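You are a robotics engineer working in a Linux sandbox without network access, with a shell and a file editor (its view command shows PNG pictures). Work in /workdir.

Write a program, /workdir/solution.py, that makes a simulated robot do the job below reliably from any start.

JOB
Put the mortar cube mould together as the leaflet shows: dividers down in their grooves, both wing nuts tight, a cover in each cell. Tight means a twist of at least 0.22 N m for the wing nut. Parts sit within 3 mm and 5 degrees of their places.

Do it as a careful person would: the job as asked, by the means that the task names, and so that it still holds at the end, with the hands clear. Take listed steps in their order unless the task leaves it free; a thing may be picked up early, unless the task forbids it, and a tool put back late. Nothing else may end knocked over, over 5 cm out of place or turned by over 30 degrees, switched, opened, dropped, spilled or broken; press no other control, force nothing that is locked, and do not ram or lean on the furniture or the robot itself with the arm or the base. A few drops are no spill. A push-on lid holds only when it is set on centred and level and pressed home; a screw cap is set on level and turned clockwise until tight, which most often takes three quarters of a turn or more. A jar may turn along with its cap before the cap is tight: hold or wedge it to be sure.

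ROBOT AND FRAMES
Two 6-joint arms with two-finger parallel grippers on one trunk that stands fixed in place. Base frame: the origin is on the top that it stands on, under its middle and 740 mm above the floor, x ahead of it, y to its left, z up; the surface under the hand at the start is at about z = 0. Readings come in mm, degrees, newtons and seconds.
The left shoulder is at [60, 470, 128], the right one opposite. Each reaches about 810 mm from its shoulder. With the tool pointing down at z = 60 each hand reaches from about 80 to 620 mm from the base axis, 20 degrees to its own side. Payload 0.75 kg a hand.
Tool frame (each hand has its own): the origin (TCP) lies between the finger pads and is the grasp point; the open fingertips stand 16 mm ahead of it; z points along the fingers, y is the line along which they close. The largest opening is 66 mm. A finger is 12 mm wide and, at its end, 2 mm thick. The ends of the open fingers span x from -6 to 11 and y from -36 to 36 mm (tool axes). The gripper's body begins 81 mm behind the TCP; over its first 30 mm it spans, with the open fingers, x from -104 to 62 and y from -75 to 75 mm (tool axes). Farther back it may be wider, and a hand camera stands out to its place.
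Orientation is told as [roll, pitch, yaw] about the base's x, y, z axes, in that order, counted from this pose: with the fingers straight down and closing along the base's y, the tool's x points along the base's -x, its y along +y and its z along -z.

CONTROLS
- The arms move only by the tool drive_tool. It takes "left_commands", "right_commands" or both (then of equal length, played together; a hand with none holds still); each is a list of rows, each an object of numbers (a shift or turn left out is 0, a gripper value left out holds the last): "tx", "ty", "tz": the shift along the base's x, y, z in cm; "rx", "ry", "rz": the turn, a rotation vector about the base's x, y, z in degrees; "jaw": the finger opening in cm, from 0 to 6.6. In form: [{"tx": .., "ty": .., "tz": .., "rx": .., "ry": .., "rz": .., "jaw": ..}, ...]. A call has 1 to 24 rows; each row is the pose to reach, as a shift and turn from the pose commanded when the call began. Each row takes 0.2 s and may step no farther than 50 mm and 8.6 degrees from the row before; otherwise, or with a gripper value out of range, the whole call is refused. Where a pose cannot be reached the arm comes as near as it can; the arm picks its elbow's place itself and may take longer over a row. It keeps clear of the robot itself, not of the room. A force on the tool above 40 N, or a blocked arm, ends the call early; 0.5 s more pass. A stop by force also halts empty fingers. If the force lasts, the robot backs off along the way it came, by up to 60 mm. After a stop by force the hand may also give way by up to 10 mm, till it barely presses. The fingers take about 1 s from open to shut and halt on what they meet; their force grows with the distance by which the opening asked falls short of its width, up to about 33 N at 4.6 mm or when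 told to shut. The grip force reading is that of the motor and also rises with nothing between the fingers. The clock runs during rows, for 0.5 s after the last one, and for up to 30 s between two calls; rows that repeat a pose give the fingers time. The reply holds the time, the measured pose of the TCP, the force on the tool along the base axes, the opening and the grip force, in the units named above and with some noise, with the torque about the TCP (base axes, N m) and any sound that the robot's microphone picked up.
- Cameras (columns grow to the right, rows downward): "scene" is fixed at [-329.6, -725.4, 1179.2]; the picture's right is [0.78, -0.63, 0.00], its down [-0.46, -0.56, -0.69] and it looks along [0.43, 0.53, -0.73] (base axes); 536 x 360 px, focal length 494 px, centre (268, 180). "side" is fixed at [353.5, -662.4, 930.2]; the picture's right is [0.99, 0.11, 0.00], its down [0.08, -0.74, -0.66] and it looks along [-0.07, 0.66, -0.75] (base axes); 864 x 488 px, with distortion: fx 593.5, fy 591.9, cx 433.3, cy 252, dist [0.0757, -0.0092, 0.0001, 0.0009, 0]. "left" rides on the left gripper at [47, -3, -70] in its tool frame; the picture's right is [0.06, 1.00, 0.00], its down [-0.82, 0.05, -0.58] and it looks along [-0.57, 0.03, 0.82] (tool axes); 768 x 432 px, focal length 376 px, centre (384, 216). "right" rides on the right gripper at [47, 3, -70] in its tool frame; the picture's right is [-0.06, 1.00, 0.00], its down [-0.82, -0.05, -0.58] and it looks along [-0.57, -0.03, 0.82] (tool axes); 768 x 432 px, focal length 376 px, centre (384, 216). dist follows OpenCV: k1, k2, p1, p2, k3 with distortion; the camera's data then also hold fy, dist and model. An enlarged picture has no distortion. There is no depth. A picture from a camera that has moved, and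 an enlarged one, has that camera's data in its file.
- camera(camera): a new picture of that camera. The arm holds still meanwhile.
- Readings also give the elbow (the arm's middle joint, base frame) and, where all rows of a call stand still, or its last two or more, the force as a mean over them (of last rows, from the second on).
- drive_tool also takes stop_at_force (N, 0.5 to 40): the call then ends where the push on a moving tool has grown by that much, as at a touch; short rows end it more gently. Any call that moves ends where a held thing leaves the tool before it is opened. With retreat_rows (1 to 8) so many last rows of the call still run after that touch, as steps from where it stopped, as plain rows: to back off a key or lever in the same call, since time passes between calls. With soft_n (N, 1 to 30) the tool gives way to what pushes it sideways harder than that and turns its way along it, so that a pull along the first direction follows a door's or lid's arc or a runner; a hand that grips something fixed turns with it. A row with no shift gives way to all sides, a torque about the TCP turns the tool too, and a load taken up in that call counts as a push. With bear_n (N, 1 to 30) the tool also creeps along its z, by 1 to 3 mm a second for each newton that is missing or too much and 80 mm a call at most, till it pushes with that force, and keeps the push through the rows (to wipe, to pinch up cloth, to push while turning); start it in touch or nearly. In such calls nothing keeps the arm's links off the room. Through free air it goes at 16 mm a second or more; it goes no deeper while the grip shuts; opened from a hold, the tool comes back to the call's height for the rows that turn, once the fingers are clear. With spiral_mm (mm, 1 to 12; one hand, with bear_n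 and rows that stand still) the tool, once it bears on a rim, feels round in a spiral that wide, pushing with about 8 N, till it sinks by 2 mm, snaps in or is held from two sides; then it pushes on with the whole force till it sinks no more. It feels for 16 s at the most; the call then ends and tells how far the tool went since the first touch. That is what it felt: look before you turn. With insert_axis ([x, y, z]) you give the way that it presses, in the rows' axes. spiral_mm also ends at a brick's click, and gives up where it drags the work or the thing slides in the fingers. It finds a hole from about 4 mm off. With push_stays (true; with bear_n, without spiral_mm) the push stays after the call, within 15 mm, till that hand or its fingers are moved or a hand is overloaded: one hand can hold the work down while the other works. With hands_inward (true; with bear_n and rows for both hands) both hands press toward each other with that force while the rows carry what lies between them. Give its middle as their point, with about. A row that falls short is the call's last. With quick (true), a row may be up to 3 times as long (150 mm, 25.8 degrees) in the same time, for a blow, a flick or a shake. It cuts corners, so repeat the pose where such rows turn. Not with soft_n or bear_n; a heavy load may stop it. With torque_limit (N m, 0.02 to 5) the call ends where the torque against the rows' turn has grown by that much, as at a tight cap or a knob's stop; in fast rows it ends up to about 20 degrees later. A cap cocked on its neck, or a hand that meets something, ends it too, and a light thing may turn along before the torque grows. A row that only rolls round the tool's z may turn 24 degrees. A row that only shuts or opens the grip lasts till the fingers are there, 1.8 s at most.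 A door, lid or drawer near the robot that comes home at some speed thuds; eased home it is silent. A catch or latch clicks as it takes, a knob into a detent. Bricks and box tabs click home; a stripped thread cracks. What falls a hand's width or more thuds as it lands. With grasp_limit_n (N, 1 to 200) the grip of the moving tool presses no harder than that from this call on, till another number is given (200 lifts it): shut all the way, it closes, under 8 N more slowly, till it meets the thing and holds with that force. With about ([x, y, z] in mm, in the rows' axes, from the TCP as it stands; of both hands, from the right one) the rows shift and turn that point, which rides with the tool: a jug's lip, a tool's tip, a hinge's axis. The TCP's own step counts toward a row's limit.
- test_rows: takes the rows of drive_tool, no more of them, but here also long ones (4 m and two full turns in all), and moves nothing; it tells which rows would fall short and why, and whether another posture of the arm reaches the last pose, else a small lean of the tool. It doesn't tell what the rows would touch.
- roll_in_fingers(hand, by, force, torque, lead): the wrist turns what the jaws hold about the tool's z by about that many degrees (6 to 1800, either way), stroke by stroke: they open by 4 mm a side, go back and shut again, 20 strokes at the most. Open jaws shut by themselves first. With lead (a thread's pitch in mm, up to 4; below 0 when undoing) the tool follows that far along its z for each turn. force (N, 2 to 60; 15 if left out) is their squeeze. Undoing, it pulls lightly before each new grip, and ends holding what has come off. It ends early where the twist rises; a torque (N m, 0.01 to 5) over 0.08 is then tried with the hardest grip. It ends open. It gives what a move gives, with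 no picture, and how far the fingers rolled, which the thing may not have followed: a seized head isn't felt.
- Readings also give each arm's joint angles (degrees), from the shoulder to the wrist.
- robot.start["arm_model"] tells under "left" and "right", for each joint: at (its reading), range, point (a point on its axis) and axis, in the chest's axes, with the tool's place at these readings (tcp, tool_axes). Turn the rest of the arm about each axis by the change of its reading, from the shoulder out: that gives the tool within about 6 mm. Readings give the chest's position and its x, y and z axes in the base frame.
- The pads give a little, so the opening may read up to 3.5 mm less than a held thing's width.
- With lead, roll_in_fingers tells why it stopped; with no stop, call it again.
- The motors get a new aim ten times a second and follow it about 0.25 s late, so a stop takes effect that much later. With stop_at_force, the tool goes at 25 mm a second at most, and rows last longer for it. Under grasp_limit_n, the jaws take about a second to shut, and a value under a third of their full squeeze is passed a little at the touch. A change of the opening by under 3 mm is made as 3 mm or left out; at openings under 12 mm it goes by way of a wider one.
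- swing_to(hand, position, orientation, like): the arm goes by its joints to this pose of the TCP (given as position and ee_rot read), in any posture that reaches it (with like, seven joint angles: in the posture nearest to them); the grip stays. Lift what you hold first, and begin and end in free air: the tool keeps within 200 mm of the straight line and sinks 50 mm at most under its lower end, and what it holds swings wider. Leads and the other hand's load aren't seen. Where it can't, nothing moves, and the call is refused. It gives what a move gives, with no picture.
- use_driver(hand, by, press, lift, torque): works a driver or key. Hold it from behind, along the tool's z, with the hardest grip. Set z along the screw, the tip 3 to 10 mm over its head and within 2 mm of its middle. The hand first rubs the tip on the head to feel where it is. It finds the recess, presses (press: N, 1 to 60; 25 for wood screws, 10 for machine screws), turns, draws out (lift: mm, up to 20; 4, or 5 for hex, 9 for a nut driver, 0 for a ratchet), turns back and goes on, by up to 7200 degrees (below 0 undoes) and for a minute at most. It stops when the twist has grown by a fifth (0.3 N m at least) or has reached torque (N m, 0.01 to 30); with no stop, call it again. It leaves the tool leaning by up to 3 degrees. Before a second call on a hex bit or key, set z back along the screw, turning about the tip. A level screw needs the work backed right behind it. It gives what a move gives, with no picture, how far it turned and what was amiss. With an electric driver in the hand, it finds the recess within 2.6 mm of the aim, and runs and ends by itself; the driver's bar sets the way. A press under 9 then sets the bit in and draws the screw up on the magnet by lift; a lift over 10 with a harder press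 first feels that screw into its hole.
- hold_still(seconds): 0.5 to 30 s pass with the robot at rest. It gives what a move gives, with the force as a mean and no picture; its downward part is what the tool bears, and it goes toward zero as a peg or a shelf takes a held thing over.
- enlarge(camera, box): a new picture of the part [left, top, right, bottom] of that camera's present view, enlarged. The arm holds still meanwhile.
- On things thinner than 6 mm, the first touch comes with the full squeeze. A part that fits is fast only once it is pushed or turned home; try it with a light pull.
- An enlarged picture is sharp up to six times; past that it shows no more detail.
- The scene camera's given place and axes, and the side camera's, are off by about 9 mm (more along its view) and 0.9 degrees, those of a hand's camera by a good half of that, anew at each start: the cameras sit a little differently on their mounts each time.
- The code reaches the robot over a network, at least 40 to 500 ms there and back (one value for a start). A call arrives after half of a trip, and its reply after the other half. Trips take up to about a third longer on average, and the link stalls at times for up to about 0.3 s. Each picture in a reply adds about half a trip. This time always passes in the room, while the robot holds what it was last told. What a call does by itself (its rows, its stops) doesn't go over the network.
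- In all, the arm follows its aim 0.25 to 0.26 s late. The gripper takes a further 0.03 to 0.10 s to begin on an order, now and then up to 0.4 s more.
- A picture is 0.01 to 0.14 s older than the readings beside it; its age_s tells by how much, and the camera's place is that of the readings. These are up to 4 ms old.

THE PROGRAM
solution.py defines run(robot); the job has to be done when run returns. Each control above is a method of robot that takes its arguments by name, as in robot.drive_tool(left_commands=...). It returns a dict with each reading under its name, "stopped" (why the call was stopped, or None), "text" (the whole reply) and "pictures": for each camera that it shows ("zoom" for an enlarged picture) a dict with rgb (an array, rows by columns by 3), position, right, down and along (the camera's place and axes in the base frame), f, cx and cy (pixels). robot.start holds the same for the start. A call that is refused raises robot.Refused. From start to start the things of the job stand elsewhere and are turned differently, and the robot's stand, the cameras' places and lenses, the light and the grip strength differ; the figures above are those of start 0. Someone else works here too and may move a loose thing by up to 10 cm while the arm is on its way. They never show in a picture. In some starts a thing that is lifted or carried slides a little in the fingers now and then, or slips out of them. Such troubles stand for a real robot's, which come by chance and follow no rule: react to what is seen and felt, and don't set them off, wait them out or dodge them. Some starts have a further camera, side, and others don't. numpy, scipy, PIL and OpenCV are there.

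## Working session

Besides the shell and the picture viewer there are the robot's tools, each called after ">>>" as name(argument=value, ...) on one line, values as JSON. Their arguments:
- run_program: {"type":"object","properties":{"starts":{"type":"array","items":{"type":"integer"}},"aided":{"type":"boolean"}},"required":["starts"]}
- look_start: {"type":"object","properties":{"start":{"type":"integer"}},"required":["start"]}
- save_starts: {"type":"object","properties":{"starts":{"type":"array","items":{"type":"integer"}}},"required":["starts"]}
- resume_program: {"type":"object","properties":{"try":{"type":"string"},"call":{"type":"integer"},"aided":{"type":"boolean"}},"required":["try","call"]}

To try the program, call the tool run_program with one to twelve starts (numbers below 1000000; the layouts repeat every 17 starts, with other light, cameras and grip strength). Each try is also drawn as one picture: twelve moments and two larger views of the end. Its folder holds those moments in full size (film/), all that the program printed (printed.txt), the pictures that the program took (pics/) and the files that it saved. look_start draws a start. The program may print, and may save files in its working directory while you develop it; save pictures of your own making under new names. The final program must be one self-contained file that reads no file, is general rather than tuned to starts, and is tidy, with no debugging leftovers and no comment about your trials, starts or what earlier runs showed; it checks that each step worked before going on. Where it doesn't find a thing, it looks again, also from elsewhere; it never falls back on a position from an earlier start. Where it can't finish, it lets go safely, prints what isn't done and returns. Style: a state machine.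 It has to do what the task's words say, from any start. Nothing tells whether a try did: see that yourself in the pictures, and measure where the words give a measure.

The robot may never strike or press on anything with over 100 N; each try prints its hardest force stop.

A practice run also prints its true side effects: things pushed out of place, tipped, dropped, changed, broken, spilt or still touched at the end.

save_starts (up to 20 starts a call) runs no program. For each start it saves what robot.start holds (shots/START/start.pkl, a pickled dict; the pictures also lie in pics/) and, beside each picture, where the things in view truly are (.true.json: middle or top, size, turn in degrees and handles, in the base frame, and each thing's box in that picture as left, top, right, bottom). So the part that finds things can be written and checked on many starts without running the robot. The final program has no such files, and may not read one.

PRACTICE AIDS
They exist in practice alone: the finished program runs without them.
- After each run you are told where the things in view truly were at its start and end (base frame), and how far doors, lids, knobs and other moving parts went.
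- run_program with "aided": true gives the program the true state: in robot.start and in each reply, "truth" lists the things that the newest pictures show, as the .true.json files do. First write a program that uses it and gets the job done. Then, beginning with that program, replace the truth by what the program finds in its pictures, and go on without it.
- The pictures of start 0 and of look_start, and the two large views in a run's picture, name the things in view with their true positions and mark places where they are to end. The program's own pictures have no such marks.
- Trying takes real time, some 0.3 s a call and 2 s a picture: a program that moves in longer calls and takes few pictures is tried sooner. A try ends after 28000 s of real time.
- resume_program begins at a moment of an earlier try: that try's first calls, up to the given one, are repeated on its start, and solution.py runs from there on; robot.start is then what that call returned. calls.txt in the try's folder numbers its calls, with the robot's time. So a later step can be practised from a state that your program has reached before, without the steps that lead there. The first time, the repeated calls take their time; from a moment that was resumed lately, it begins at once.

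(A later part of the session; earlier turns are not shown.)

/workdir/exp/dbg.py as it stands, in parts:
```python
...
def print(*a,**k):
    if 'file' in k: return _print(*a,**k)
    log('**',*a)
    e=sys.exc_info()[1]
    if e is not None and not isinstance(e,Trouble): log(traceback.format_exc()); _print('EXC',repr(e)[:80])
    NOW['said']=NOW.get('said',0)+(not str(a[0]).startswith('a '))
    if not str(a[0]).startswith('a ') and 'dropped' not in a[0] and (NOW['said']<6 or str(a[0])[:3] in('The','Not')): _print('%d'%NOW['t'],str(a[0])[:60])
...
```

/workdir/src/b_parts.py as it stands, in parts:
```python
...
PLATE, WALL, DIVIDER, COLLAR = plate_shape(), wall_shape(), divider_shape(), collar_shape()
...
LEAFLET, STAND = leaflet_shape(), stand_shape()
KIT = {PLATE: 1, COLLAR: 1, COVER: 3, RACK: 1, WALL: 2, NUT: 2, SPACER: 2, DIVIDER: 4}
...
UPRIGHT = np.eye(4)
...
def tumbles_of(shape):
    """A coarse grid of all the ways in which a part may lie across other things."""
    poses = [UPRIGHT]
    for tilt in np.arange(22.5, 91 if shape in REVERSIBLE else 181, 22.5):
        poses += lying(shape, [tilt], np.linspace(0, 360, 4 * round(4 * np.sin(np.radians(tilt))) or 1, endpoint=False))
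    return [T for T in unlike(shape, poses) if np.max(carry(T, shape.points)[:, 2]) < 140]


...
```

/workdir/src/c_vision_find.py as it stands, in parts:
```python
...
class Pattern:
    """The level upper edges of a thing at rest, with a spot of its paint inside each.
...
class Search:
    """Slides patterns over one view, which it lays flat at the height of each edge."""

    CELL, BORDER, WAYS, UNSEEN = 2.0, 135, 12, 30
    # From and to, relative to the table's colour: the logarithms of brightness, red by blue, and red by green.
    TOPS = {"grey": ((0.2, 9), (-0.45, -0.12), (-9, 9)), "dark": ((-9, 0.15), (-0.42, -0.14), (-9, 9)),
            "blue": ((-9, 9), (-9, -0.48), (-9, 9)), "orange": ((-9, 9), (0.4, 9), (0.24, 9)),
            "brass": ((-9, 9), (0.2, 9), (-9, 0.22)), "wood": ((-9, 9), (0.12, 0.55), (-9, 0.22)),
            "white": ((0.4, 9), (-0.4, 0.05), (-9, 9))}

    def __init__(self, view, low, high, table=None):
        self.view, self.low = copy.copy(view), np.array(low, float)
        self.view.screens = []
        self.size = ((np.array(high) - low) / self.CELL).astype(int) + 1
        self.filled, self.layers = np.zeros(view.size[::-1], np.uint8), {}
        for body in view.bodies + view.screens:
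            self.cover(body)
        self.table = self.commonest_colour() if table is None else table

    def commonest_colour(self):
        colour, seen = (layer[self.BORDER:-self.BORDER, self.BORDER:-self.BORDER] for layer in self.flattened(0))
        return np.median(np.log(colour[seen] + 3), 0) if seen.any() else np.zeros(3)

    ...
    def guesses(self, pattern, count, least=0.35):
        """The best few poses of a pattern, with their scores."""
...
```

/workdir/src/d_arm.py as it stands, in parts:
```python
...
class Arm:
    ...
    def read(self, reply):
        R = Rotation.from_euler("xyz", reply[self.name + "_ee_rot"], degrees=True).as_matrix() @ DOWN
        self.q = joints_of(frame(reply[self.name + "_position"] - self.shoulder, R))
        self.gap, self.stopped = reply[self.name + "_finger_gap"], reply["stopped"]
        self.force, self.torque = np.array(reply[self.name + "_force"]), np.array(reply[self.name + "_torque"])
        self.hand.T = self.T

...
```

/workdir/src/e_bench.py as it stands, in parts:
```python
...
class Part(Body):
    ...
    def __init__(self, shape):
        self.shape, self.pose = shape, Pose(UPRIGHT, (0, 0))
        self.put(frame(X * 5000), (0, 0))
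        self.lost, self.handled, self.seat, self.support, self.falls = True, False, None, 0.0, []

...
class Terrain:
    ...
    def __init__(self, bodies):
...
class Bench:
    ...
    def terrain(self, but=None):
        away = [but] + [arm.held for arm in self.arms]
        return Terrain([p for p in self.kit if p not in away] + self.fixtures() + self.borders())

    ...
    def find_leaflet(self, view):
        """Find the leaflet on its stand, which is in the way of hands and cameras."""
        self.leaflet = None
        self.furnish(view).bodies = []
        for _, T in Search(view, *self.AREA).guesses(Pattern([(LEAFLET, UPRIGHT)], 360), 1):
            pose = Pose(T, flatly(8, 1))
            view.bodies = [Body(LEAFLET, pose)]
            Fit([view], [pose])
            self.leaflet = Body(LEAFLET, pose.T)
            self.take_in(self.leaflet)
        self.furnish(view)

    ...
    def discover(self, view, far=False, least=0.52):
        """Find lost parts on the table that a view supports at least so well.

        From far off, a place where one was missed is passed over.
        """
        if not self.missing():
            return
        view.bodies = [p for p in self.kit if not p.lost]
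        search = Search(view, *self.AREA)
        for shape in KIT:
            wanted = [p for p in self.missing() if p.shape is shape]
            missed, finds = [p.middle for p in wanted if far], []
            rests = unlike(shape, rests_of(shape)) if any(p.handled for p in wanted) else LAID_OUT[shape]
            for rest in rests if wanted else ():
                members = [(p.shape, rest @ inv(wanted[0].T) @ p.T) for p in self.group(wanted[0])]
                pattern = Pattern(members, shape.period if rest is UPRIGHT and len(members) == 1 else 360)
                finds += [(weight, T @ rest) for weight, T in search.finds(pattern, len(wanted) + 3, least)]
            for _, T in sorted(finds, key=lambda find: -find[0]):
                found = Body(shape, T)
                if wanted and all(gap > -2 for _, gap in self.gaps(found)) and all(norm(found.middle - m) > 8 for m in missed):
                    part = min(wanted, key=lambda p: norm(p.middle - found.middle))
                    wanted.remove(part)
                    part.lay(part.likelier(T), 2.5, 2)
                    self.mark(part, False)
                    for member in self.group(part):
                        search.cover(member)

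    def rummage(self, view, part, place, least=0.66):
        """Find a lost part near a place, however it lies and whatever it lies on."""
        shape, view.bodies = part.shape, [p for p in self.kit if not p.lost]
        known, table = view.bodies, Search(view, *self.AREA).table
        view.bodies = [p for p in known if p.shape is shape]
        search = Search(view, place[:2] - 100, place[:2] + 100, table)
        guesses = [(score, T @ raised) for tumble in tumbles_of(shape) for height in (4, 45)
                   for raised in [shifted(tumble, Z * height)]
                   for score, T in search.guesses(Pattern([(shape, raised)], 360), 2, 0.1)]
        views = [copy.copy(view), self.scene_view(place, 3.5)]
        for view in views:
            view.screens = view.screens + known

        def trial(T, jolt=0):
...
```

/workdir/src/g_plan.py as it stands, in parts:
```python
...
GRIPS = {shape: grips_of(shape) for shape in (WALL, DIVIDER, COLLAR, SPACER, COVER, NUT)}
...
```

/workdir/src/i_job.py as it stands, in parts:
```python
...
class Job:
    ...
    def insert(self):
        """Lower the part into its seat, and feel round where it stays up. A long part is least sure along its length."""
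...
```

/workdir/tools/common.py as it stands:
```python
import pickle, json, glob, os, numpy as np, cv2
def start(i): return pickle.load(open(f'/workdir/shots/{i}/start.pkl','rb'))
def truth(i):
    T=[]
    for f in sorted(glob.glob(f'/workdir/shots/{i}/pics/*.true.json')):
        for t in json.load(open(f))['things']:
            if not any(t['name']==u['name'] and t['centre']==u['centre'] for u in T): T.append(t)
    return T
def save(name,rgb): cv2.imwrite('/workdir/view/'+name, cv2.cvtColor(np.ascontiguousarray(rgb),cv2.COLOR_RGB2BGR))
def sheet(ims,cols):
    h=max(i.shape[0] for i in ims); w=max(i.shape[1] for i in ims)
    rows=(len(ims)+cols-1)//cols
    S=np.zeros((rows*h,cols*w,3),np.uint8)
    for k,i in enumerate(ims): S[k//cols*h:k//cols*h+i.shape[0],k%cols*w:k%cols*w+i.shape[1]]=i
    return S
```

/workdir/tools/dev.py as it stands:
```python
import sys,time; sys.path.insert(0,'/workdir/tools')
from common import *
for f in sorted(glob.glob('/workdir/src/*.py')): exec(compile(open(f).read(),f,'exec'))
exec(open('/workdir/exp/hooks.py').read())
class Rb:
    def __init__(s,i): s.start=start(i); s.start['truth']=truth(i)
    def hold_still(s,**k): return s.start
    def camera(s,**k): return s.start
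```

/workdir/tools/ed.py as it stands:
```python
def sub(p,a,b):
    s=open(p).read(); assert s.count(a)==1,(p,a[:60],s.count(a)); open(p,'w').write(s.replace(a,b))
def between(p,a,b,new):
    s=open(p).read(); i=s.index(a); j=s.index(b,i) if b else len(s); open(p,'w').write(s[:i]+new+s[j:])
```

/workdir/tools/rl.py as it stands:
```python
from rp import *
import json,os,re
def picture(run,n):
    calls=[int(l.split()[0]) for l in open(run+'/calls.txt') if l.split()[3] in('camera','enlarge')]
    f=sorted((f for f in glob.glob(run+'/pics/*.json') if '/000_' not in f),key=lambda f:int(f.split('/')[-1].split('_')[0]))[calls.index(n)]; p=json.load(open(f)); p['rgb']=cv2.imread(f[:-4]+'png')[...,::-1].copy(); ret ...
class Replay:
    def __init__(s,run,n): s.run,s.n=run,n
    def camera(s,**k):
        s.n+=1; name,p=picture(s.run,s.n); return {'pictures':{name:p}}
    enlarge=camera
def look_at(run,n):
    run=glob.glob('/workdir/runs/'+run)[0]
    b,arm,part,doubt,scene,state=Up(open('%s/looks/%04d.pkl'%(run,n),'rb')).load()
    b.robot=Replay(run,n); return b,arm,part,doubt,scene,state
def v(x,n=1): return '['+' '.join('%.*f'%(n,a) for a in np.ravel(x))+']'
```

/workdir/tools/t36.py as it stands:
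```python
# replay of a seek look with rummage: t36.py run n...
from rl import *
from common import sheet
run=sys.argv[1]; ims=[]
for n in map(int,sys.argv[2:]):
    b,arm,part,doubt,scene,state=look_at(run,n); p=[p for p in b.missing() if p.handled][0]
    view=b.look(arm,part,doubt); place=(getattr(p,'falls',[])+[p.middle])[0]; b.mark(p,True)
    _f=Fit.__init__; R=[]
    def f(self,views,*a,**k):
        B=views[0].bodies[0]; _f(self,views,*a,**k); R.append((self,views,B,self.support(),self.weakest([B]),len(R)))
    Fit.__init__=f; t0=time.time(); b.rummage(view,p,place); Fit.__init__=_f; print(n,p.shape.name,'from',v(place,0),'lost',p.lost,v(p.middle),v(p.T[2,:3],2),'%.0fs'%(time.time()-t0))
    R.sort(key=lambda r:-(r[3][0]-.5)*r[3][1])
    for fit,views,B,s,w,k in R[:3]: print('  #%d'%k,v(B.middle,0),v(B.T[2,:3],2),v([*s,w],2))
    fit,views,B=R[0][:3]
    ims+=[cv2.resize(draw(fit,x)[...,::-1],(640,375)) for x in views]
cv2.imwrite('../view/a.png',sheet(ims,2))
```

```bash
cd /workdir; cat src/c_vision.py
```

```text
# ---------------------------------------------------------------- fitting shapes to pictures


class Pose:
    """A rigid transform that a fit may change; sigma is its doubt in its own axes (mm, degrees)."""

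    def __init__(self, T, sigma):
        self.expect(T, sigma)

    def expect(self, T, sigma):
        self.T, self.prior = T.copy(), T.copy()
        sigma = np.asarray(sigma, float)
        self.sigma = np.repeat(sigma, 3) if len(sigma) == 2 else sigma
        self.spread = np.diag(self.sigma ** 2)

    @property
    def doubt(self):
        return np.sqrt(np.diag(self.spread))


def flatly(shift, twist):
    """The doubt of a thing that stands on something level."""
    return np.array([shift, shift, 0, 0, 0, twist])


def chained(chain):
    T = np.eye(4)
    for link in chain:
        T = T @ (link.T if isinstance(link, Pose) else link)
    return T


class Body:
    """A shape at the end of a chain of transforms."""

    def __init__(self, shape, *chain):
        self.shape, self.chain = shape, chain

    @property
    def T(self):
        return chained(self.chain)

    @property
    def middle(self):
        return carry(self.T, self.shape.middle)

    def distance(self, other):
        return min(a.shape.distance(carry(inv(a.T) @ b.T, b.shape.skin)) for a, b in ((self, other), (other, self)))


def paints(rgb):
    """How much each colour looks like each kind of surface, from 0 to 1."""
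    r, g, b = np.moveaxis(np.asarray(rgb, np.float32) + 3, -1, 0)
    warm, yellow, blue = np.log(r / g), np.log(g / b), np.log(b / r)

    def above(value, limit, width):
        return np.clip((value - limit) / width + 0.5, 0, 1)

    return {
        "orange": above(warm, 0.36, 0.16),
        "brass": np.maximum(above(yellow, 0.55, 0.3) * above(-warm, -0.52, 0.2), above(g, 200, 40)),
        "wood": above(-blue, 0.3, 0.2) * above(-warm, -0.55, 0.2),
        "blue": above(blue, 0.3, 0.2),
        "grey": above(-np.abs(blue), -0.45, 0.2),
        "dark": above(-np.abs(blue), -0.3, 0.2) * above(-g, -130, 60),
        "white": above(-np.abs(blue), -0.45, 0.2) * above(g, 90, 40),
    }


class View:
    """One picture, the chain that leads to its camera, and what stands in it."""

    def __init__(self, picture, *chain):
        rgb = picture["rgb"]
        self.f, self.centre = picture["f"], np.array([picture["cx"], picture["cy"]]) - 0.5
        if np.any(picture.get("dist", 0)):
            lens = np.array([[self.f, 0, self.centre[0]], [0, picture.get("fy", self.f), self.centre[1]], [0, 0, 1]])
            plain = lens.copy()
            plain[1, 1] = self.f
            rgb = cv2.undistort(rgb, lens, np.asarray(picture["dist"], float), None, plain)
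        self.rgb, self.chain = rgb, chain
        self.size = np.array(rgb.shape[1::-1])
        self.bodies, self.screens = [], []
        self._levels = {}

    @property
    def T(self):
        return chained(self.chain)

    def level(self, step):
        """The picture, smoothed for reading it at steps of so many pixels."""
        if step not in self._levels:
            self._levels[step] = cv2.GaussianBlur(self.rgb.astype(np.float32), (0, 0), 0.6 * step)
        return self._levels[step]

    def project(self, points):
        local = carry(inv(self.T), points)
        depth = np.maximum(local[..., 2], 1e-3)
        return self.centre + self.f * local[..., :2] / depth[..., None], depth

    def inside(self, pixels, margin=2):
        return np.all((pixels > margin) & (pixels < self.size - 1 - margin), -1)

    def hidden(self, points, paint=None):
        """Which points lie behind something, or behind something of this paint."""
        eye, hidden = self.T[:3, 3], np.zeros(len(points), bool)
        for body in self.bodies + self.screens:
            if paint in (None, body.shape.paint):
                back = inv(body.T)
                hidden |= body.shape.hides(carry(back, points), carry(back, eye))
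        return hidden

    def read(self, pixels, step=1):
        pixels = pixels.astype(np.float32)
        return cv2.remap(self.level(step), pixels[..., 0], pixels[..., 1], cv2.INTER_LINEAR,
                         borderMode=cv2.BORDER_REPLICATE)


def camera_frame(picture):
    R = np.array([picture["right"], picture["down"], picture["along"]], float).T
    u, _, v = np.linalg.svd(R)
    return frame(picture["position"], u @ v)


class Edges:
    """The edge samples of one body that one view should show, and what it shows near them.

    A face should have its body's paint, unless it is seen so flatly that it mirrors what is around it.
    """

    PEAKS, GRAZING = 4, (0.2, 0.55)

    def __init__(self, view, body, spacing=5.0):
        self.view, self.body = view, body
        T, camera = body.T, view.T
        eye = carry(inv(T), camera[:3, 3])
        s, run = body.shape.edges_for(eye)
        ray = unit(eye - s[:, 0])
        facing = np.einsum("nkj,nj->nk", s[:, 2:4], ray)
        pixels, depth = view.project(carry(T, s[:, 0]))
        tangent = view.project(carry(T, s[:, 0] + 0.1 * s[:, 1]))[0] - pixels
        keep = (facing.max(1) > 0.03) & (depth > 15) & view.inside(pixels) & (norm(np.cross(s[:, 1], ray), axis=1) > 0.2)
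        stride = norm(np.diff(pixels, axis=0, prepend=pixels[:1]), axis=1).clip(0, spacing)
        keep &= np.diff(np.floor(np.cumsum(stride) / spacing + 1e-6), prepend=-1) > 0
        index = np.flatnonzero(keep)
        if len(index):
            lifted = s[index, 0] + 0.15 * unit(s[index, 2] + s[index, 3]) + 0.6 * ray[index]
            index = index[~view.hidden(carry(T, lifted))]
        self.index, self.local, self.run = index, s[index, 0], run[index]
        self.pixels, self.scale = pixels[index], view.f / depth[index]
        self.across = unit(np.cross(s[index, 1], ray[index])) @ T[:3, :3].T
        self.tangent = unit(tangent[index])
        self.normal = self.tangent[:, ::-1] * [-1, 1]
        reach = [np.sum((view.project(carry(T, self.local + 0.1 * s[index, k]))[0] - self.pixels) * self.normal, 1)
                 for k in (4, 5)]
        own_colour = np.interp(facing[index], self.GRAZING, (0, 0.85)).T
        self.painted = [np.max(own_colour * (side * np.array(reach) > 0), 0)[:, None] for side in (-1, 1)]

    def __len__(self):
        return len(self.index)

    def offsets(self):
        """How far each sample has moved across its edge since it was laid out, in pixels."""
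        return np.sum((self.view.project(carry(self.body.T, self.local))[0] - self.pixels) * self.normal, 1)

    def slopes(self, columns, count):
        """Change of those offsets with each free number of the poses."""
        points, camera = carry(self.body.T, self.local), self.view.T
        local = carry(inv(camera), points)
        g = np.c_[self.normal, -np.sum(self.normal * local[:, :2], 1) / local[:, 2]]
        g = (g * (self.view.f / local[:, 2:])) @ camera[:3, :3].T
        J = np.zeros((len(self), count))
        for chain, sign in ((self.body.chain, 1), (self.view.chain, -1)):
            for k, link in enumerate(chain):
                if isinstance(link, Pose) and link in columns:
                    W = chained(chain[:k + 1])
                    block = np.c_[g @ W[:3, :3], np.radians(np.cross(points - W[:3, 3], g) @ W[:3, :3])]
                    J[:, columns[link]] += sign * block[:, link.sigma > 0]
        return J

    def search(self, reach):
        """Find the colour steps within reach pixels across each sample."""
        self.step = step = int(np.clip(2 ** np.ceil(np.log2(max(reach / 24, 1))), 1, 8))
        half = int(reach / step) + 4
        across = np.arange(-half, half + 1) * step
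        line = self.pixels[:, None] + across[:, None] * self.normal[:, None]
        colour = np.mean([self.view.read(line + t * step * self.tangent[:, None], step) for t in (-1.6, 0, 1.6)], 0)
        level = np.sqrt(colour + 10)
        change = np.zeros(colour.shape[:2])
        change[:, 1:-1] = norm(level[:, 2:] - level[:, :-2], axis=2)
        change[~self.view.inside(line, 0)] = 0
        strength = change ** 2 / (change ** 2 + 0.6 ** 2)
        paint = paints(colour)[self.body.shape.paint]
        for side, painted in zip((2, -2), self.painted):
            strength *= 1 - painted * (1 - np.roll(paint, side, 1))
        left, right = np.roll(change, 1, 1), np.roll(change, -1, 1)
        strength[(change <= left) | (change < right) | (change < 0.15)] = 0
        strength[:, :2] = strength[:, -2:] = 0
        place = across + step * 0.5 * (right - left) / np.maximum(2 * change - left - right, 1e-6)
        best = np.argsort(-strength * (1 - 0.3 * np.abs(across) / across[-1]), 1)[:, :self.PEAKS]
        self.strength = np.take_along_axis(strength, best, 1)
        self.found = np.where(self.strength > 0, np.take_along_axis(place, best, 1), 1e3)
        self.tolerance = np.hypot(0.7 * step, 0.2 * self.scale)
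        shared = np.bincount(self.run)[self.run]
        self.weight = 1 / ((0.4 * step) ** 2 + shared * ((0.2 * step) ** 2 + (0.08 * self.scale) ** 2))

    def matches(self):
        """For each sample, from 0 to 1, how well the picture shows an edge where it now lies."""
        miss = (self.found - self.offsets()[:, None]) / (1.5 * self.tolerance[:, None])
        return (np.minimum(self.strength * 1.6, 1) * np.exp(-0.5 * miss ** 2)).max(1)

    def faint(self):
        """Which samples have the same paint on both sides, so that they may well not show."""
        camera, faint = self.view.T, np.ones(len(self), bool)
        for side in (-1, 1):
            beside = self.pixels + side * self.normal * (1 + self.scale[:, None])
            rays = np.c_[(beside - self.view.centre) / self.view.f, np.ones(len(self))]
            faint &= self.view.hidden(carry(camera, rays * (self.view.f / self.scale[:, None] + 80)), self.body.shape.paint)
        return faint


class Fit:
    """Moves the given poses till the edges of the views' bodies lie on the pictures' edges.

    Each round searches less widely than the last. While the search is still wide it narrows slowly.
    """

    random = np.random.default_rng(0)

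    def __init__(self, views, poses, rounds=3, spacing=5.0, reach=90):
        self.columns, self.count = {}, 0
        for pose in poses:
            free = int(np.sum(pose.sigma > 0))
            self.columns[pose] = slice(self.count, self.count + free)
            self.count += free
        self.sigma = np.concatenate([p.sigma[p.sigma > 0] for p in poses] + [[]])
        spread, done = np.diag(self.sigma ** 2), 0
        for k in range(rounds + 3):
            self.edges = [e for v in views for b in v.bodies if len(e := Edges(v, b, spacing))]
            if not self.edges:
                return
            J = [e.slopes(self.columns, self.count) for e in self.edges]
            doubts = [np.sqrt(np.einsum("ij,ij->i", j @ spread, j)) for j in J]
            for e, doubt in zip(self.edges, doubts):
                e.search(np.clip(2.5 * np.percentile(doubt, 80) + 0.6 * e.scale.mean(), 5, reach))
            wide = np.percentile(np.concatenate(doubts), 80) > 12
            if self.count:
                covariance = self._solve(np.vstack(J), np.concatenate(doubts), spread, 24 if k == 0 or wide else 6)
                spread = (0.15 if wide else 0.02) * spread + 9 * covariance
            done += not wide
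            if done == rounds:
                break
        for pose, columns in self.columns.items():
            pose.spread = np.zeros((6, 6))
            pose.spread[np.ix_(pose.sigma > 0, pose.sigma > 0)] = covariance[columns, columns]

    def _solve(self, J, doubt, spread, tries):
        found, strength, tolerance, weight = (
            np.concatenate([getattr(e, name) for e in self.edges])
            for name in ("found", "strength", "tolerance", "weight"))
        away = np.concatenate([step_between(p.prior, p.T)[p.sigma > 0] for p in self.columns])
        prior = self.sigma ** -2
        worth = 0.25 * np.sqrt(np.minimum(weight * tolerance ** 2, 1))

        def likeness(steps, width):
            miss = (found - (steps @ J.T)[..., None]) / width[:, None]
            return strength * np.exp(-0.5 * np.minimum(miss * miss, 60))

        def score(steps, width):
            return 4 * likeness(steps, width).max(-1) @ worth - 0.5 * (away + steps) ** 2 @ prior

        def improve(steps, width):
            like = likeness(steps, width)
            total = like.sum(-1)
            aim = (like * found).sum(-1) / np.maximum(total, 1e-12)
            w = weight * (tolerance / width) ** 2 * total / (total + 0.25)
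            H = np.array([(J.T * row) @ J for row in w]) + np.diag(prior)
            return np.linalg.solve(H, ((w * aim) @ J - prior * away)[..., None])[..., 0], H

        root = np.linalg.cholesky(spread + 1e-12 * np.eye(self.count))
        draws = self.random.standard_normal((12 * tries, self.count)) @ root.T
        draws = draws[np.argsort(-score(draws, np.hypot(tolerance, 0.3 * doubt)))[:tries]]
        steps = np.vstack([np.zeros(self.count), draws])
        for part in (0.5, 0.35, 0.25, 0.17, 0.11, 0.07, 0.04, 0.02):
            steps = improve(steps, np.hypot(tolerance, part * doubt))[0]
        steps = np.vstack([np.zeros(self.count), steps])
        steps = steps[np.argsort(-score(steps, 1.5 * tolerance))[:3]]
        for part in (1.5, 1.2, 1, 1, 1):
            steps, H = improve(steps, part * tolerance)
        best = np.argmax(score(steps, tolerance))
        for pose, columns in self.columns.items():
            step = np.zeros(6)
            step[pose.sigma > 0] = steps[best, columns]
            pose.T = nudge(pose.T, step)
        return np.linalg.inv(H[best])

    def support(self, bodies=None):
        """The share of the edges, of all bodies or of these, that the pictures confirm, and their length in mm."""
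        chosen = [e for e in self.edges if bodies is None or e.body in bodies]
        if not chosen:
            return 0.0, 0.0
        length, match, faint = np.concatenate([(5 / e.scale, e.matches(), e.faint()) for e in chosen], 1)
        return float(np.average(match, weights=1 - 0.7 * faint * (1 - match))), float(length.sum())

    def weakest(self, bodies):
        """That share for the edges that pin the first body along one of its axes, for the axis where it is least."""
        chosen = [e for e in self.edges if e.body in bodies]
        if not chosen:
            return 0.0
        match, faint = np.concatenate([(e.matches(), e.faint()) for e in chosen], 1)
        weights = (np.vstack([e.across for e in chosen]) @ bodies[0].T[:3, :3]).T ** 2 * (1 - 0.7 * faint * (1 - match))
        return float(np.min((weights @ match + 5 * self.support(bodies)[0]) / (weights.sum(1) + 5)))
```

```bash
cd /workdir; grep -n "radius" src/a_geometry.py; cat > /tmp/e.py <<'E'
import sys; sys.path.insert(0,'/workdir/tools')
from ed import *
p='/workdir/src/c_vision_find.py'
sub(p,'CELL, BORDER, WAYS, UNSEEN = 2.0, 135, 12, 30','CELL, WAYS, UNSEEN = 2.0, 12, 30')
sub(p,'''    def __init__(self, view, low, high, table=None):
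        self.view, self.low = copy.copy(view), np.array(low, float)
''','''    def __init__(self, view, low, high, largest, table=None):
        """The search is for shapes up to the largest, between the corners low and high, on a table of this colour."""
        self.view, self.low, self.border = copy.copy(view), np.array(low, float), int(largest.radius / self.CELL) + 12
''')
s=open(p).read().replace('self.BORDER','self.border'); open(p,'w').write(s)
p='/workdir/src/e_bench.py'
sub(p,'Search(view, *self.AREA).guesses(Pattern([(LEAFLET','Search(view, *self.AREA, LEAFLET).guesses(Pattern([(LEAFLET')
sub(p,'search = Search(view, *self.AREA)','search = Search(view, *self.AREA, PLATE)')
sub(p,'Search(view, *self.AREA).table','Search(view, *self.AREA, shape).table')
sub(p,'place[:2] + 100, table)','place[:2] + 100, shape, table)')
E
python /tmp/e.py; cd tools; python - <<'E'
from dev import *
print([(s.name,round(s.radius),v) for s in list(KIT)+[LEAFLET] for v in [round(max(Pattern([(s,T)],360).radius for T in (tumbles_of(s) if s in GRIPS else [UPRIGHT])))]])
E
grep -n "SEEK" ../runs/062_start215/log.txt | head -2; ls ../runs/062_start215/looks | sed -n 28,34p; /usr/bin/env time -v python t36.py 062_start215 104 2>&1 | grep -i "lost\|#\|maximum res" || python t36.py 062_start215 104
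```

```text
93:        self.radius = norm(self.points - self.middle, axis=1).max()
100:        near = norm(ray * t[:, None] - to_middle, axis=1) < self.radius
190:        self.radius = norm(self.points - self.middle, axis=1).max()
219:        near = np.flatnonzero(norm(eye + ray * t[:, None] - self.middle, axis=1) < self.radius)
[('plate', 162, 154), ('collar', 142, 142), ('cover', 40, 40), ('rack', 79, 78), ('wall', 111, 111), ('wing nut', 25, 25), ('spacer', 15, 15), ('divider', 38, 38), ('leaflet', 268, 262)]
36: 102  176.7 SEEK
121: 206  404.1 SEEK
0092.tru
0104.pkl
0104.tru
0109.pkl
0109.tru
0117.pkl
0117.tru
104 wall from [359 111 88] lost False [352.7 113.6 38.9] [-0.00 0.01 1.00] 27s
  #34 [353 114 39] [-0.00 0.01 1.00] [0.90 2465.28 0.90]
  #33 [353 114 39] [-0.00 0.01 1.00] [0.90 2477.64 0.90]
  #46 [353 114 39] [-0.00 0.01 1.00] [0.90 2475.01 0.90]
```

```bash
cd /workdir/tools; python - <<'E'
import resource,sys
sys.argv=['x','062_start215','104']
exec(open('t36.py').read())
print(resource.getrusage(resource.RUSAGE_SELF).ru_maxrss/1e3,'MB')
E
cd ..; awk '$2>380' runs/062_start215/log.txt | grep -v "takes\|  slide\|route from\|RECOVER\|REACH\|GRASP\|CARRY" | sed 's/  */ /g; s/hand \[[^]]*\] //; s/; the commanded.*//' | cut -c1-150 | head -40
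```

```text
104 wall from [359 111 88] lost False [352.7 113.6 38.9] [-0.00 0.01 1.00] 28s
  #34 [353 114 39] [-0.00 0.01 1.00] [0.90 2465.28 0.90]
  #33 [353 114 39] [-0.00 0.01 1.00] [0.90 2477.64 0.90]
  #46 [353 114 39] [-0.00 0.01 1.00] [0.90 2475.01 0.90]
384.736 MB
 198 387.4 look#48 x1 l sup [0.85 1661.63] 0.6s | divider [-1.2 0.1 1.6 -0.3 -0.2 0.2] sup [0.86 255.04 0.66] gap 5.3 
 199 387.4 plan divider left at [277 453 29] -> seat [328 142 14] tilt 11/10 q3 137/95 cost 0.8 early 0 0.0s
 200 395.8 DROP divider [310 405 139]
 203 400.1 ** carry: dropped
 206 404.1 SEEK
 209 409.8 look#49 x1 l sup [0.82 2352.23] 0.5s
 210 409.8 rummage divider [310 405 139] none 11s 
 210 409.8 discover 1.4s [('divider', '[302 412 3]')] missing [] 
 212 409.8 plan divider left at [261 420 6] -> seat [328 143 14] tilt 10/10 q3 141/96 cost 3.4 early 0 0.8s
 216 444.4 look#51 x1 l sup [0.86 2761.92] 0.6s | divider [-0.8 0.5 -0.0 0.4 6.2 -0.0] sup [0.89 415.46 0.81] gap 18.6 
 216 444.4 ** reach: the divider has moved
 220 449.1 plan divider left at [228 356 6] -> seat [330 198 14] tilt 20/20 q3 135/97 cost 3.7 early 13 0.7s
 224 459.9 look#53 x1 l sup [0.85 2949.23] 0.8s | divider [-0.2 -0.4 0.1 -0.1 -0.1 0.8] sup [0.79 284.99 0.76] gap 18.6 
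 231 472.6 look#55 x1 l sup [0.85 2369.26] 0.8s | divider [0.9 0.6 1.0 -2.0 0.3 -0.6] sup [0.84 276.00 0.80] gap 5.3 
 232 472.6 plan divider left at [228 357 31] -> seat [328 142 14] tilt 20/20 q3 132/88 cost 3.1 early 10 0.0s
 233 480.5 DROP divider [330 142 123]
 236 484.8 ** carry: dropped
 239 489.0 SEEK
 242 493.5 look#56 x1 l sup [0.87 4424.65] 0.6s
 243 493.5 rummage divider [330 142 124] [330 159 7] up [-0.95 0.24 0.19] yaw -48 free True 11s 
 243 493.5 ** choose: no way is found to take a divider to its place
 245 545.3 SEEK
 248 547.6 look#57 x1 l sup [0.87 4564.14] 0.7s
 249 547.6 rummage divider [330 159 7] none 11s 
 249 547.6 discover 1.1s [] missing ['divider'] 
 252 589.0 look#58 x1 l sup [0.90 3423.41] 0.6s
 253 589.0 rummage divider [330 159 7] [330 162 16] up [-1.00 -0.02 0.04] yaw -28 free True 11s 
 253 589.0 ** choose: no way is found to take a divider to its place
 255 641.8 SEEK
 258 647.1 look#59 x1 l sup [0.87 4531.67] 0.6s
 258 647.1 BACK divider [304 161 15] [0.88 112.54]
 258 647.1 ** choose: no way is found to take a divider to its place
 260 680.1 SEEK
 263 682.4 look#60 x1 l sup [0.87 4594.24] 0.6s
 263 682.4 BACK divider [304 161 15] [0.91 108.67]
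 263 682.4 ** choose: no way is found to take a divider to its place
 265 709.1 SEEK
 268 711.5 look#61 x1 l sup [0.88 4603.57] 0.7s
 268 711.5 BACK divider [304 161 15] [0.90 104.67]
 268 711.5 ** choose: no way is found to take a divider to its place
```

```bash
cd /workdir; awk '$2>200' runs/062_start217/log.txt | grep  "plan\|\*\*\|rummage\|lower\|LOST\|DROP" | sed 's/  */ /g; s/hand \[[^]]*\] //; s/; the commanded.*//; s/tilt.*cost//' | cut -c1-130 | head -90
```

```text
 98 200.3 DROP wall [338 111 187]
 101 205.0 ** carry: dropped
 108 215.5 rummage wall [338 110 189] [361 81 28] up [0.12 0.99 0.12] yaw 40 free True 35s 
 110 215.5 plan wall left at [346 100 25] -> SPOT [218 12 108]  17.0 early 0 5.2s
 122 298.1 plan wall left at [348 101 53] -> SPOT [218 12 108]  12.3 early 0 4.9s
 135 339.3 plan wall right at [217 11 108] -> seat [341 38 14]  4.9 early 0 0.1s
 147 364.1 plan wall right at [219 13 136] -> seat [341 38 14]  1.5 early 0 0.0s
 152 381.9 LOST wall [353 34 40] [0.30 801.86]
 152 381.9 ** carry: the wall is not seen in the hand
 157 411.1 LOST wall [351 32 40] [0.26 794.17]
 157 411.1 ** carry: the wall is not seen in the hand
 162 435.1 LOST wall [349 32 42] [0.25 810.70]
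 162 435.1 ** carry: the wall is not seen in the hand
 167 457.0 LOST wall [347 32 49] [0.24 794.45]
 167 457.0 ** carry: the wall is not seen in the hand
 172 485.5 LOST wall [346 32 54] [0.25 803.64]
 172 485.5 ** carry: the wall is not seen in the hand
 177 510.1 LOST wall [342 32 55] [0.22 801.79]
 177 510.1 ** carry: the wall is not seen in the hand
 182 545.8 LOST wall [340 28 67] [0.27 804.53]
 182 545.8 ** carry: the wall is not seen in the hand
 188 581.9 plan wall right at [342 25 103] -> SPOT [225 -190 108]  0.8 early 0 2.4s
 189 612.5 ** carry: the right hand was stopped: stopped in row 5 (right hand): the force on the tool passed its limit at 40 N (th
 195 617.5 plan wall right at [341 17 108] -> SPOT [225 -190 108]  0.8 early 0 2.3s
 196 651.5 ** carry: the right hand was stopped: stopped in row 20 (right hand): the force on the tool passed its limit at 40 N (t
 202 656.7 plan wall right at [194 -184 164] -> SPOT [190 -110 0]  3.2 early 0 0.4s
 213 700.1 LOST wall [190 -110 0] [0.17 127.80]
 217 710.5 rummage wall [190 -110 25] [148 -76 49] up [0.23 -0.01 0.97] yaw 147 free True 31s 
 219 710.5 plan wall right at [505 -108 0] -> seat [337 38 14]  2.3 early 0 0.1s
 233 789.5 plan wall right at [506 -107 31] -> seat [337 38 14]  1.2 early 0 0.0s
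 266 856.6 lower True [0.8 -1.6 0.0 0.0 -0.2 -0.4] F [5.7 8.0 10.2]
 271 865.8 ** a wall is in place
 276 885.4 plan wall left at [144 -71 25] -> seat [400 35 14]  8.0 early 0 0.2s
 282 906.6 LOST wall [144 -71 25] [0.22 1480.33]
 283 906.6 rummage wall [149 -74 50] none 33s 
 283 906.6 ** reach: the wall is not where it was
 297 1014.4 LOST spacer [267 -58 0] [0.13 159.72]
 298 1014.4 rummage wall [149 -74 50] [155 -61 25] up [0.00 0.00 1.00] yaw 139 free False 34s 
 303 1079.5 plan wall left at [155 -61 0] -> seat [400 35 14]  3.6 early 0 0.2s
 313 1098.8 plan wall left at [152 -67 31] -> seat [400 35 14]  0.5 early 0 0.0s
 333 1139.1 lower False [3.8 3.8 11.3 0.8 -1.4 -0.5] F [4.4 -3.9 4.2]
 345 1157.3 lower False [1.7 0.7 13.2 0.0 0.1 0.4] F [0.5 -1.7 9.0]
 369 1192.5 lower False [2.5 0.5 13.5 0.6 0.1 -0.3] F [3.3 -1.9 12.4]
 387 1221.4 lower False [-2.0 1.6 10.7 0.6 1.8 0.1] F [2.6 -4.5 5.7]
 414 1267.1 lower True [-0.3 1.6 -0.3 0.1 0.2 0.1] F [5.6 -4.0 13.2]
 419 1275.8 ** a wall is in place
 421 1275.8 plan divider left at [411 341 5] -> seat [367 65 14]  1.3 early 0 1.1s
 434 1305.0 plan divider left at [412 341 30] -> seat [367 65 14]  0.6 early 0 0.0s
 435 1312.1 DROP divider [366 66 169]
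 438 1316.7 ** carry: dropped
 445 1326.0 rummage divider [367 66 170] [364 63 72] up [0.22 0.72 0.65] yaw 90 free True 11s 
 447 1326.0 plan divider left at [346 67 56] -> seat [368 122 14]  5.6 early 17 0.1s
 461 1374.5 plan divider left at [346 67 82] -> seat [367 -47 14]  4.0 early 17 0.0s
 596 1564.2 ** insert: the divider does not go down
 601 1569.6 plan divider left at [371 -48 76] -> seat [367 -46 14]  3.9 early 17 0.0s
 694 1695.1 lower True [-0.5 0.5 17.7 -0.2 -0.4 0.0] F [3.6 -13.9 0.5]
 704 1712.9 ** a divider is in place
 706 1712.9 plan divider left at [370 283 6] -> seat [367 65 14]  1.3 early 0 0.6s
 717 1736.7 plan divider left at [371 284 30] -> seat [367 65 14]  0.6 early 0 0.0s
 718 1743.8 DROP divider [368 68 170]
 721 1748.4 ** carry: dropped
 728 1757.5 rummage divider [368 67 171] [367 67 89] up [-0.00 0.00 1.00] yaw 89 free True 11s 
 730 1757.5 plan divider left at [367 67 64] -> seat [367 65 14]  1.1 early 0 0.3s
 735 1781.3 rummage divider [367 67 89] none 12s 
 743 1811.9 plan divider left at [367 67 89] -> seat [367 65 14]  0.6 early 0 0.0s
 892 2055.9 ** insert: the divider does not go down
 897 2061.7 plan divider left at [368 66 76] -> seat [367 65 14]  0.6 early 0 0.0s
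1040 2333.5 ** insert: the divider does not go down
1045 2341.5 plan divider left at [368 62 71] -> seat [367 65 14]  0.7 early 0 4.7s
1198 2609.2 ** insert: the divider does not go down
1203 2616.1 plan divider left at [368 63 76] -> SPOT [190 -10 0]  0.9 early 0 1.3s
1214 2637.2 plan divider left at [391 312 5] -> seat [367 65 14]  1.3 early 0 0.4s
1226 2660.2 plan divider left at [392 313 30] -> seat [367 65 14]  0.6 early 0 0.0s
1391 2912.5 ** insert: the divider does not go down
1396 2919.2 plan divider left at [365 66 78] -> seat [367 9 14]  0.7 early 0 0.0s
1555 3131.0 ** insert: the divider does not go down
1561 3152.0 ** Not done: divider, divider, divider, collar, spacer, spacer, wing nut, wing nut, cover, cover, cover, tightening th
```

```bash
cd /workdir; awk '$1>=262 && $1<=276 || $1>=395 && $1<=421' runs/062_start217/log.txt | grep -v "  slide\|route from" | sed 's/  */ /g' | cut -c1-190; cat tools/sh.py
```

```text
 263 848.4 look#67 x1 r hand [0.4 0.8 1.1 -0.0 -0.2 0.2] sup [0.76 6567.08] 1.4s | wall [0.5 -0.1 -0.7 1.1 0.2 -0.1] sup [0.85 883.80 0.83] gap 13.5 
 266 856.6 look#69 x1 r hand [-0.3 0.0 -1.4 0.2 0.2 -0.3] sup [0.77 6326.17] 1.2s | wall [-0.5 -0.1 0.7 1.0 0.1 0.2] sup [0.87 889.21 0.84] gap 13.5 
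 266 856.6 lower True [0.8 -1.6 0.0 0.0 -0.2 -0.4] F [5.7 8.0 10.2]
 266 856.6 RELEASE
 269 865.8 CHECK
 271 865.8 look#71 x1 r hand [-0.4 -0.3 -1.4 -0.1 0.1 0.2] sup [0.76 7634.06] 1.4s | wall [-0.0 -1.5 -0.2 -0.4 -0.0 -0.9] sup [0.90 1012.00 0.88] gap 29.7 
 271 865.8 takes True [-0. -1.5 -0.2 -0.4 -0. -0.9]
 271 865.8 ** a wall is in place
 271 865.8 takes False [ 116.2 -251.9 11.5 -13.7 -7.3 -122. ]
 276 885.4 plan wall left at [144 -71 25] -> seat [400 35 14] tilt 25/10 q3 53/76 cost 8.0 early 0 0.2s
 276 885.4 REACH
 400 1242.9 look#115 x1 l hand [0.2 0.7 0.0 0.1 -0.2 0.1] sup [0.87 4993.54] 1.0s | wall [0.8 -0.0 -0.9 0.3 0.3 -0.1] sup [0.87 1363.45 0.85] gap 13.5 
 406 1253.0 look#117 x1 l hand [0.1 0.5 0.6 -0.2 0.2 -0.2] sup [0.88 4956.57] 1.0s | wall [-0.4 -0.1 0.5 0.8 -0.2 -0.0] sup [0.88 1366.30 0.87] gap 13.5 
 408 1259.2 entry [-0.6 0.8 16.6 0.1 0.2 0.1]
 411 1261.6 look#119 x1 l hand [-0.6 -0.4 -0.2 0.1 -0.0 -0.2] sup [0.88 4945.73] 1.0s | wall [0.3 -0.0 -0.1 0.3 -0.1 0.1] sup [0.89 1192.65 0.88] gap 13.5 
 414 1267.1 look#121 x1 l hand [-0.1 -0.3 -0.6 -0.0 0.1 -0.2] sup [0.89 4838.20] 1.1s | wall [0.0 -0.2 -0.1 0.6 -0.3 0.2] sup [0.89 1010.50 0.88] gap 13.5 
 414 1267.1 lower True [-0.3 1.6 -0.3 0.1 0.2 0.1] F [5.6 -4.0 13.2]
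 414 1267.1 RELEASE
 417 1275.8 CHECK
 419 1275.8 look#123 x1 l hand [-0.1 0.5 0.7 0.2 -0.3 0.4] sup [0.89 5796.78] 1.2s | wall [0.1 1.1 -0.1 0.5 0.1 0.1] sup [0.92 1384.87 0.90] gap 29.7 
 419 1275.8 takes True [ 0.1 1.1 -0.1 0.5 0.1 0.1]
 419 1275.8 ** a wall is in place
 419 1275.8 takes False [-388.2 42.4 -8.8 -0.2 -0. -34.2]
 419 1275.8 takes False [-358.7 22.1 -8.6 -0.1 0.2 -34. ]
 419 1275.8 takes False [-329. 1.9 -8.6 0.3 0.3 -34.1]
 419 1275.8 takes False [-298.9 -18.6 -8.6 0.2 -0.2 -34.4]
 419 1275.8 takes False [-332.2 42.4 -8.8 -0.2 -0. -34.2]
 419 1275.8 takes False [-302.7 22.1 -8.6 -0.1 0.2 -34. ]
 419 1275.8 takes False [-273. 1.9 -8.6 0.3 0.3 -34.1]
 419 1275.8 takes False [-242.9 -18.6 -8.6 0.2 -0.2 -34.4]
 419 1275.8 takes False [-276.2 42.4 -8.8 -0.2 -0. -34.2]
 419 1275.8 takes False [-246.7 22.1 -8.6 -0.1 0.2 -34. ]
 419 1275.8 takes False [-217. 1.9 -8.6 0.3 0.3 -34.1]
 419 1275.8 takes False [-186.9 -18.6 -8.6 0.2 -0.2 -34.4]
 419 1275.8 takes False [-220.2 42.4 -8.8 -0.2 -0. -34.2]
 419 1275.8 takes False [-190.7 22.1 -8.6 -0.1 0.2 -34. ]
 419 1275.8 takes False [-161. 1.9 -8.6 0.3 0.3 -34.1]
 419 1275.8 takes False [-130.9 -18.6 -8.6 0.2 -0.2 -34.4]
 421 1275.8 plan divider left at [411 341 5] -> seat [367 65 14] tilt 0/0 q3 116/82 cost 1.3 early 0 1.1s
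 421 1275.8 REACH
import sys,glob,cv2,numpy as np
from common import sheet
run=sys.argv[1]; cols=int(sys.argv[2]); W=int(sys.argv[3]); ims=[]
for n in sys.argv[4:]:
    f=sorted(glob.glob('/workdir/runs/%s*/%03d_*.jpg'%(run,int(n))))[0]; im=cv2.imread(f); im=cv2.resize(im,(W,int(W*im.shape[0]/im.shape[1])),interpolation=cv2.INTER_AREA)
    cv2.putText(im,f.split('/')[-1][:-4],(4,16),0,.55,(0,255,255),1); ims.append(im)
cv2.imwrite('/workdir/view/a.png',sheet(ims,cols))
```

```bash
cd /workdir && ls && cat mk.sh && wc -l src/*.py && ls backup | tail -5 && ls runs 2>/dev/null | tail -5; df -h /workdir | tail -1
```

```text
backup
exp
mk.sh
pics
runs
shots
solution.py
src
start0
tools
view
#!/bin/bash
# mk.sh [experiment]: builds solution.py
cd /workdir
if [ -z "$1" ]; then cat src/*.py > solution.py; else cat src/*.py exp/hooks.py $(for e in "$@"; do echo exp/$e.py; done) > solution.py; fi
python -m py_compile solution.py && rm -rf __pycache__
   230 src/a_geometry.py
   216 src/b_parts.py
   313 src/c_vision.py
   133 src/c_vision_find.py
   320 src/d_arm.py
   415 src/e_bench.py
   253 src/g_plan.py
   100 src/h_wrench.py
   410 src/i_job.py
  2390 total
src_0730
src_0840
src_0900
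src_1050
src_1200
062_start215
062_start216
062_start217
062_start218
062_start219
/dev/vda        252G   19G   63G  24% /
```

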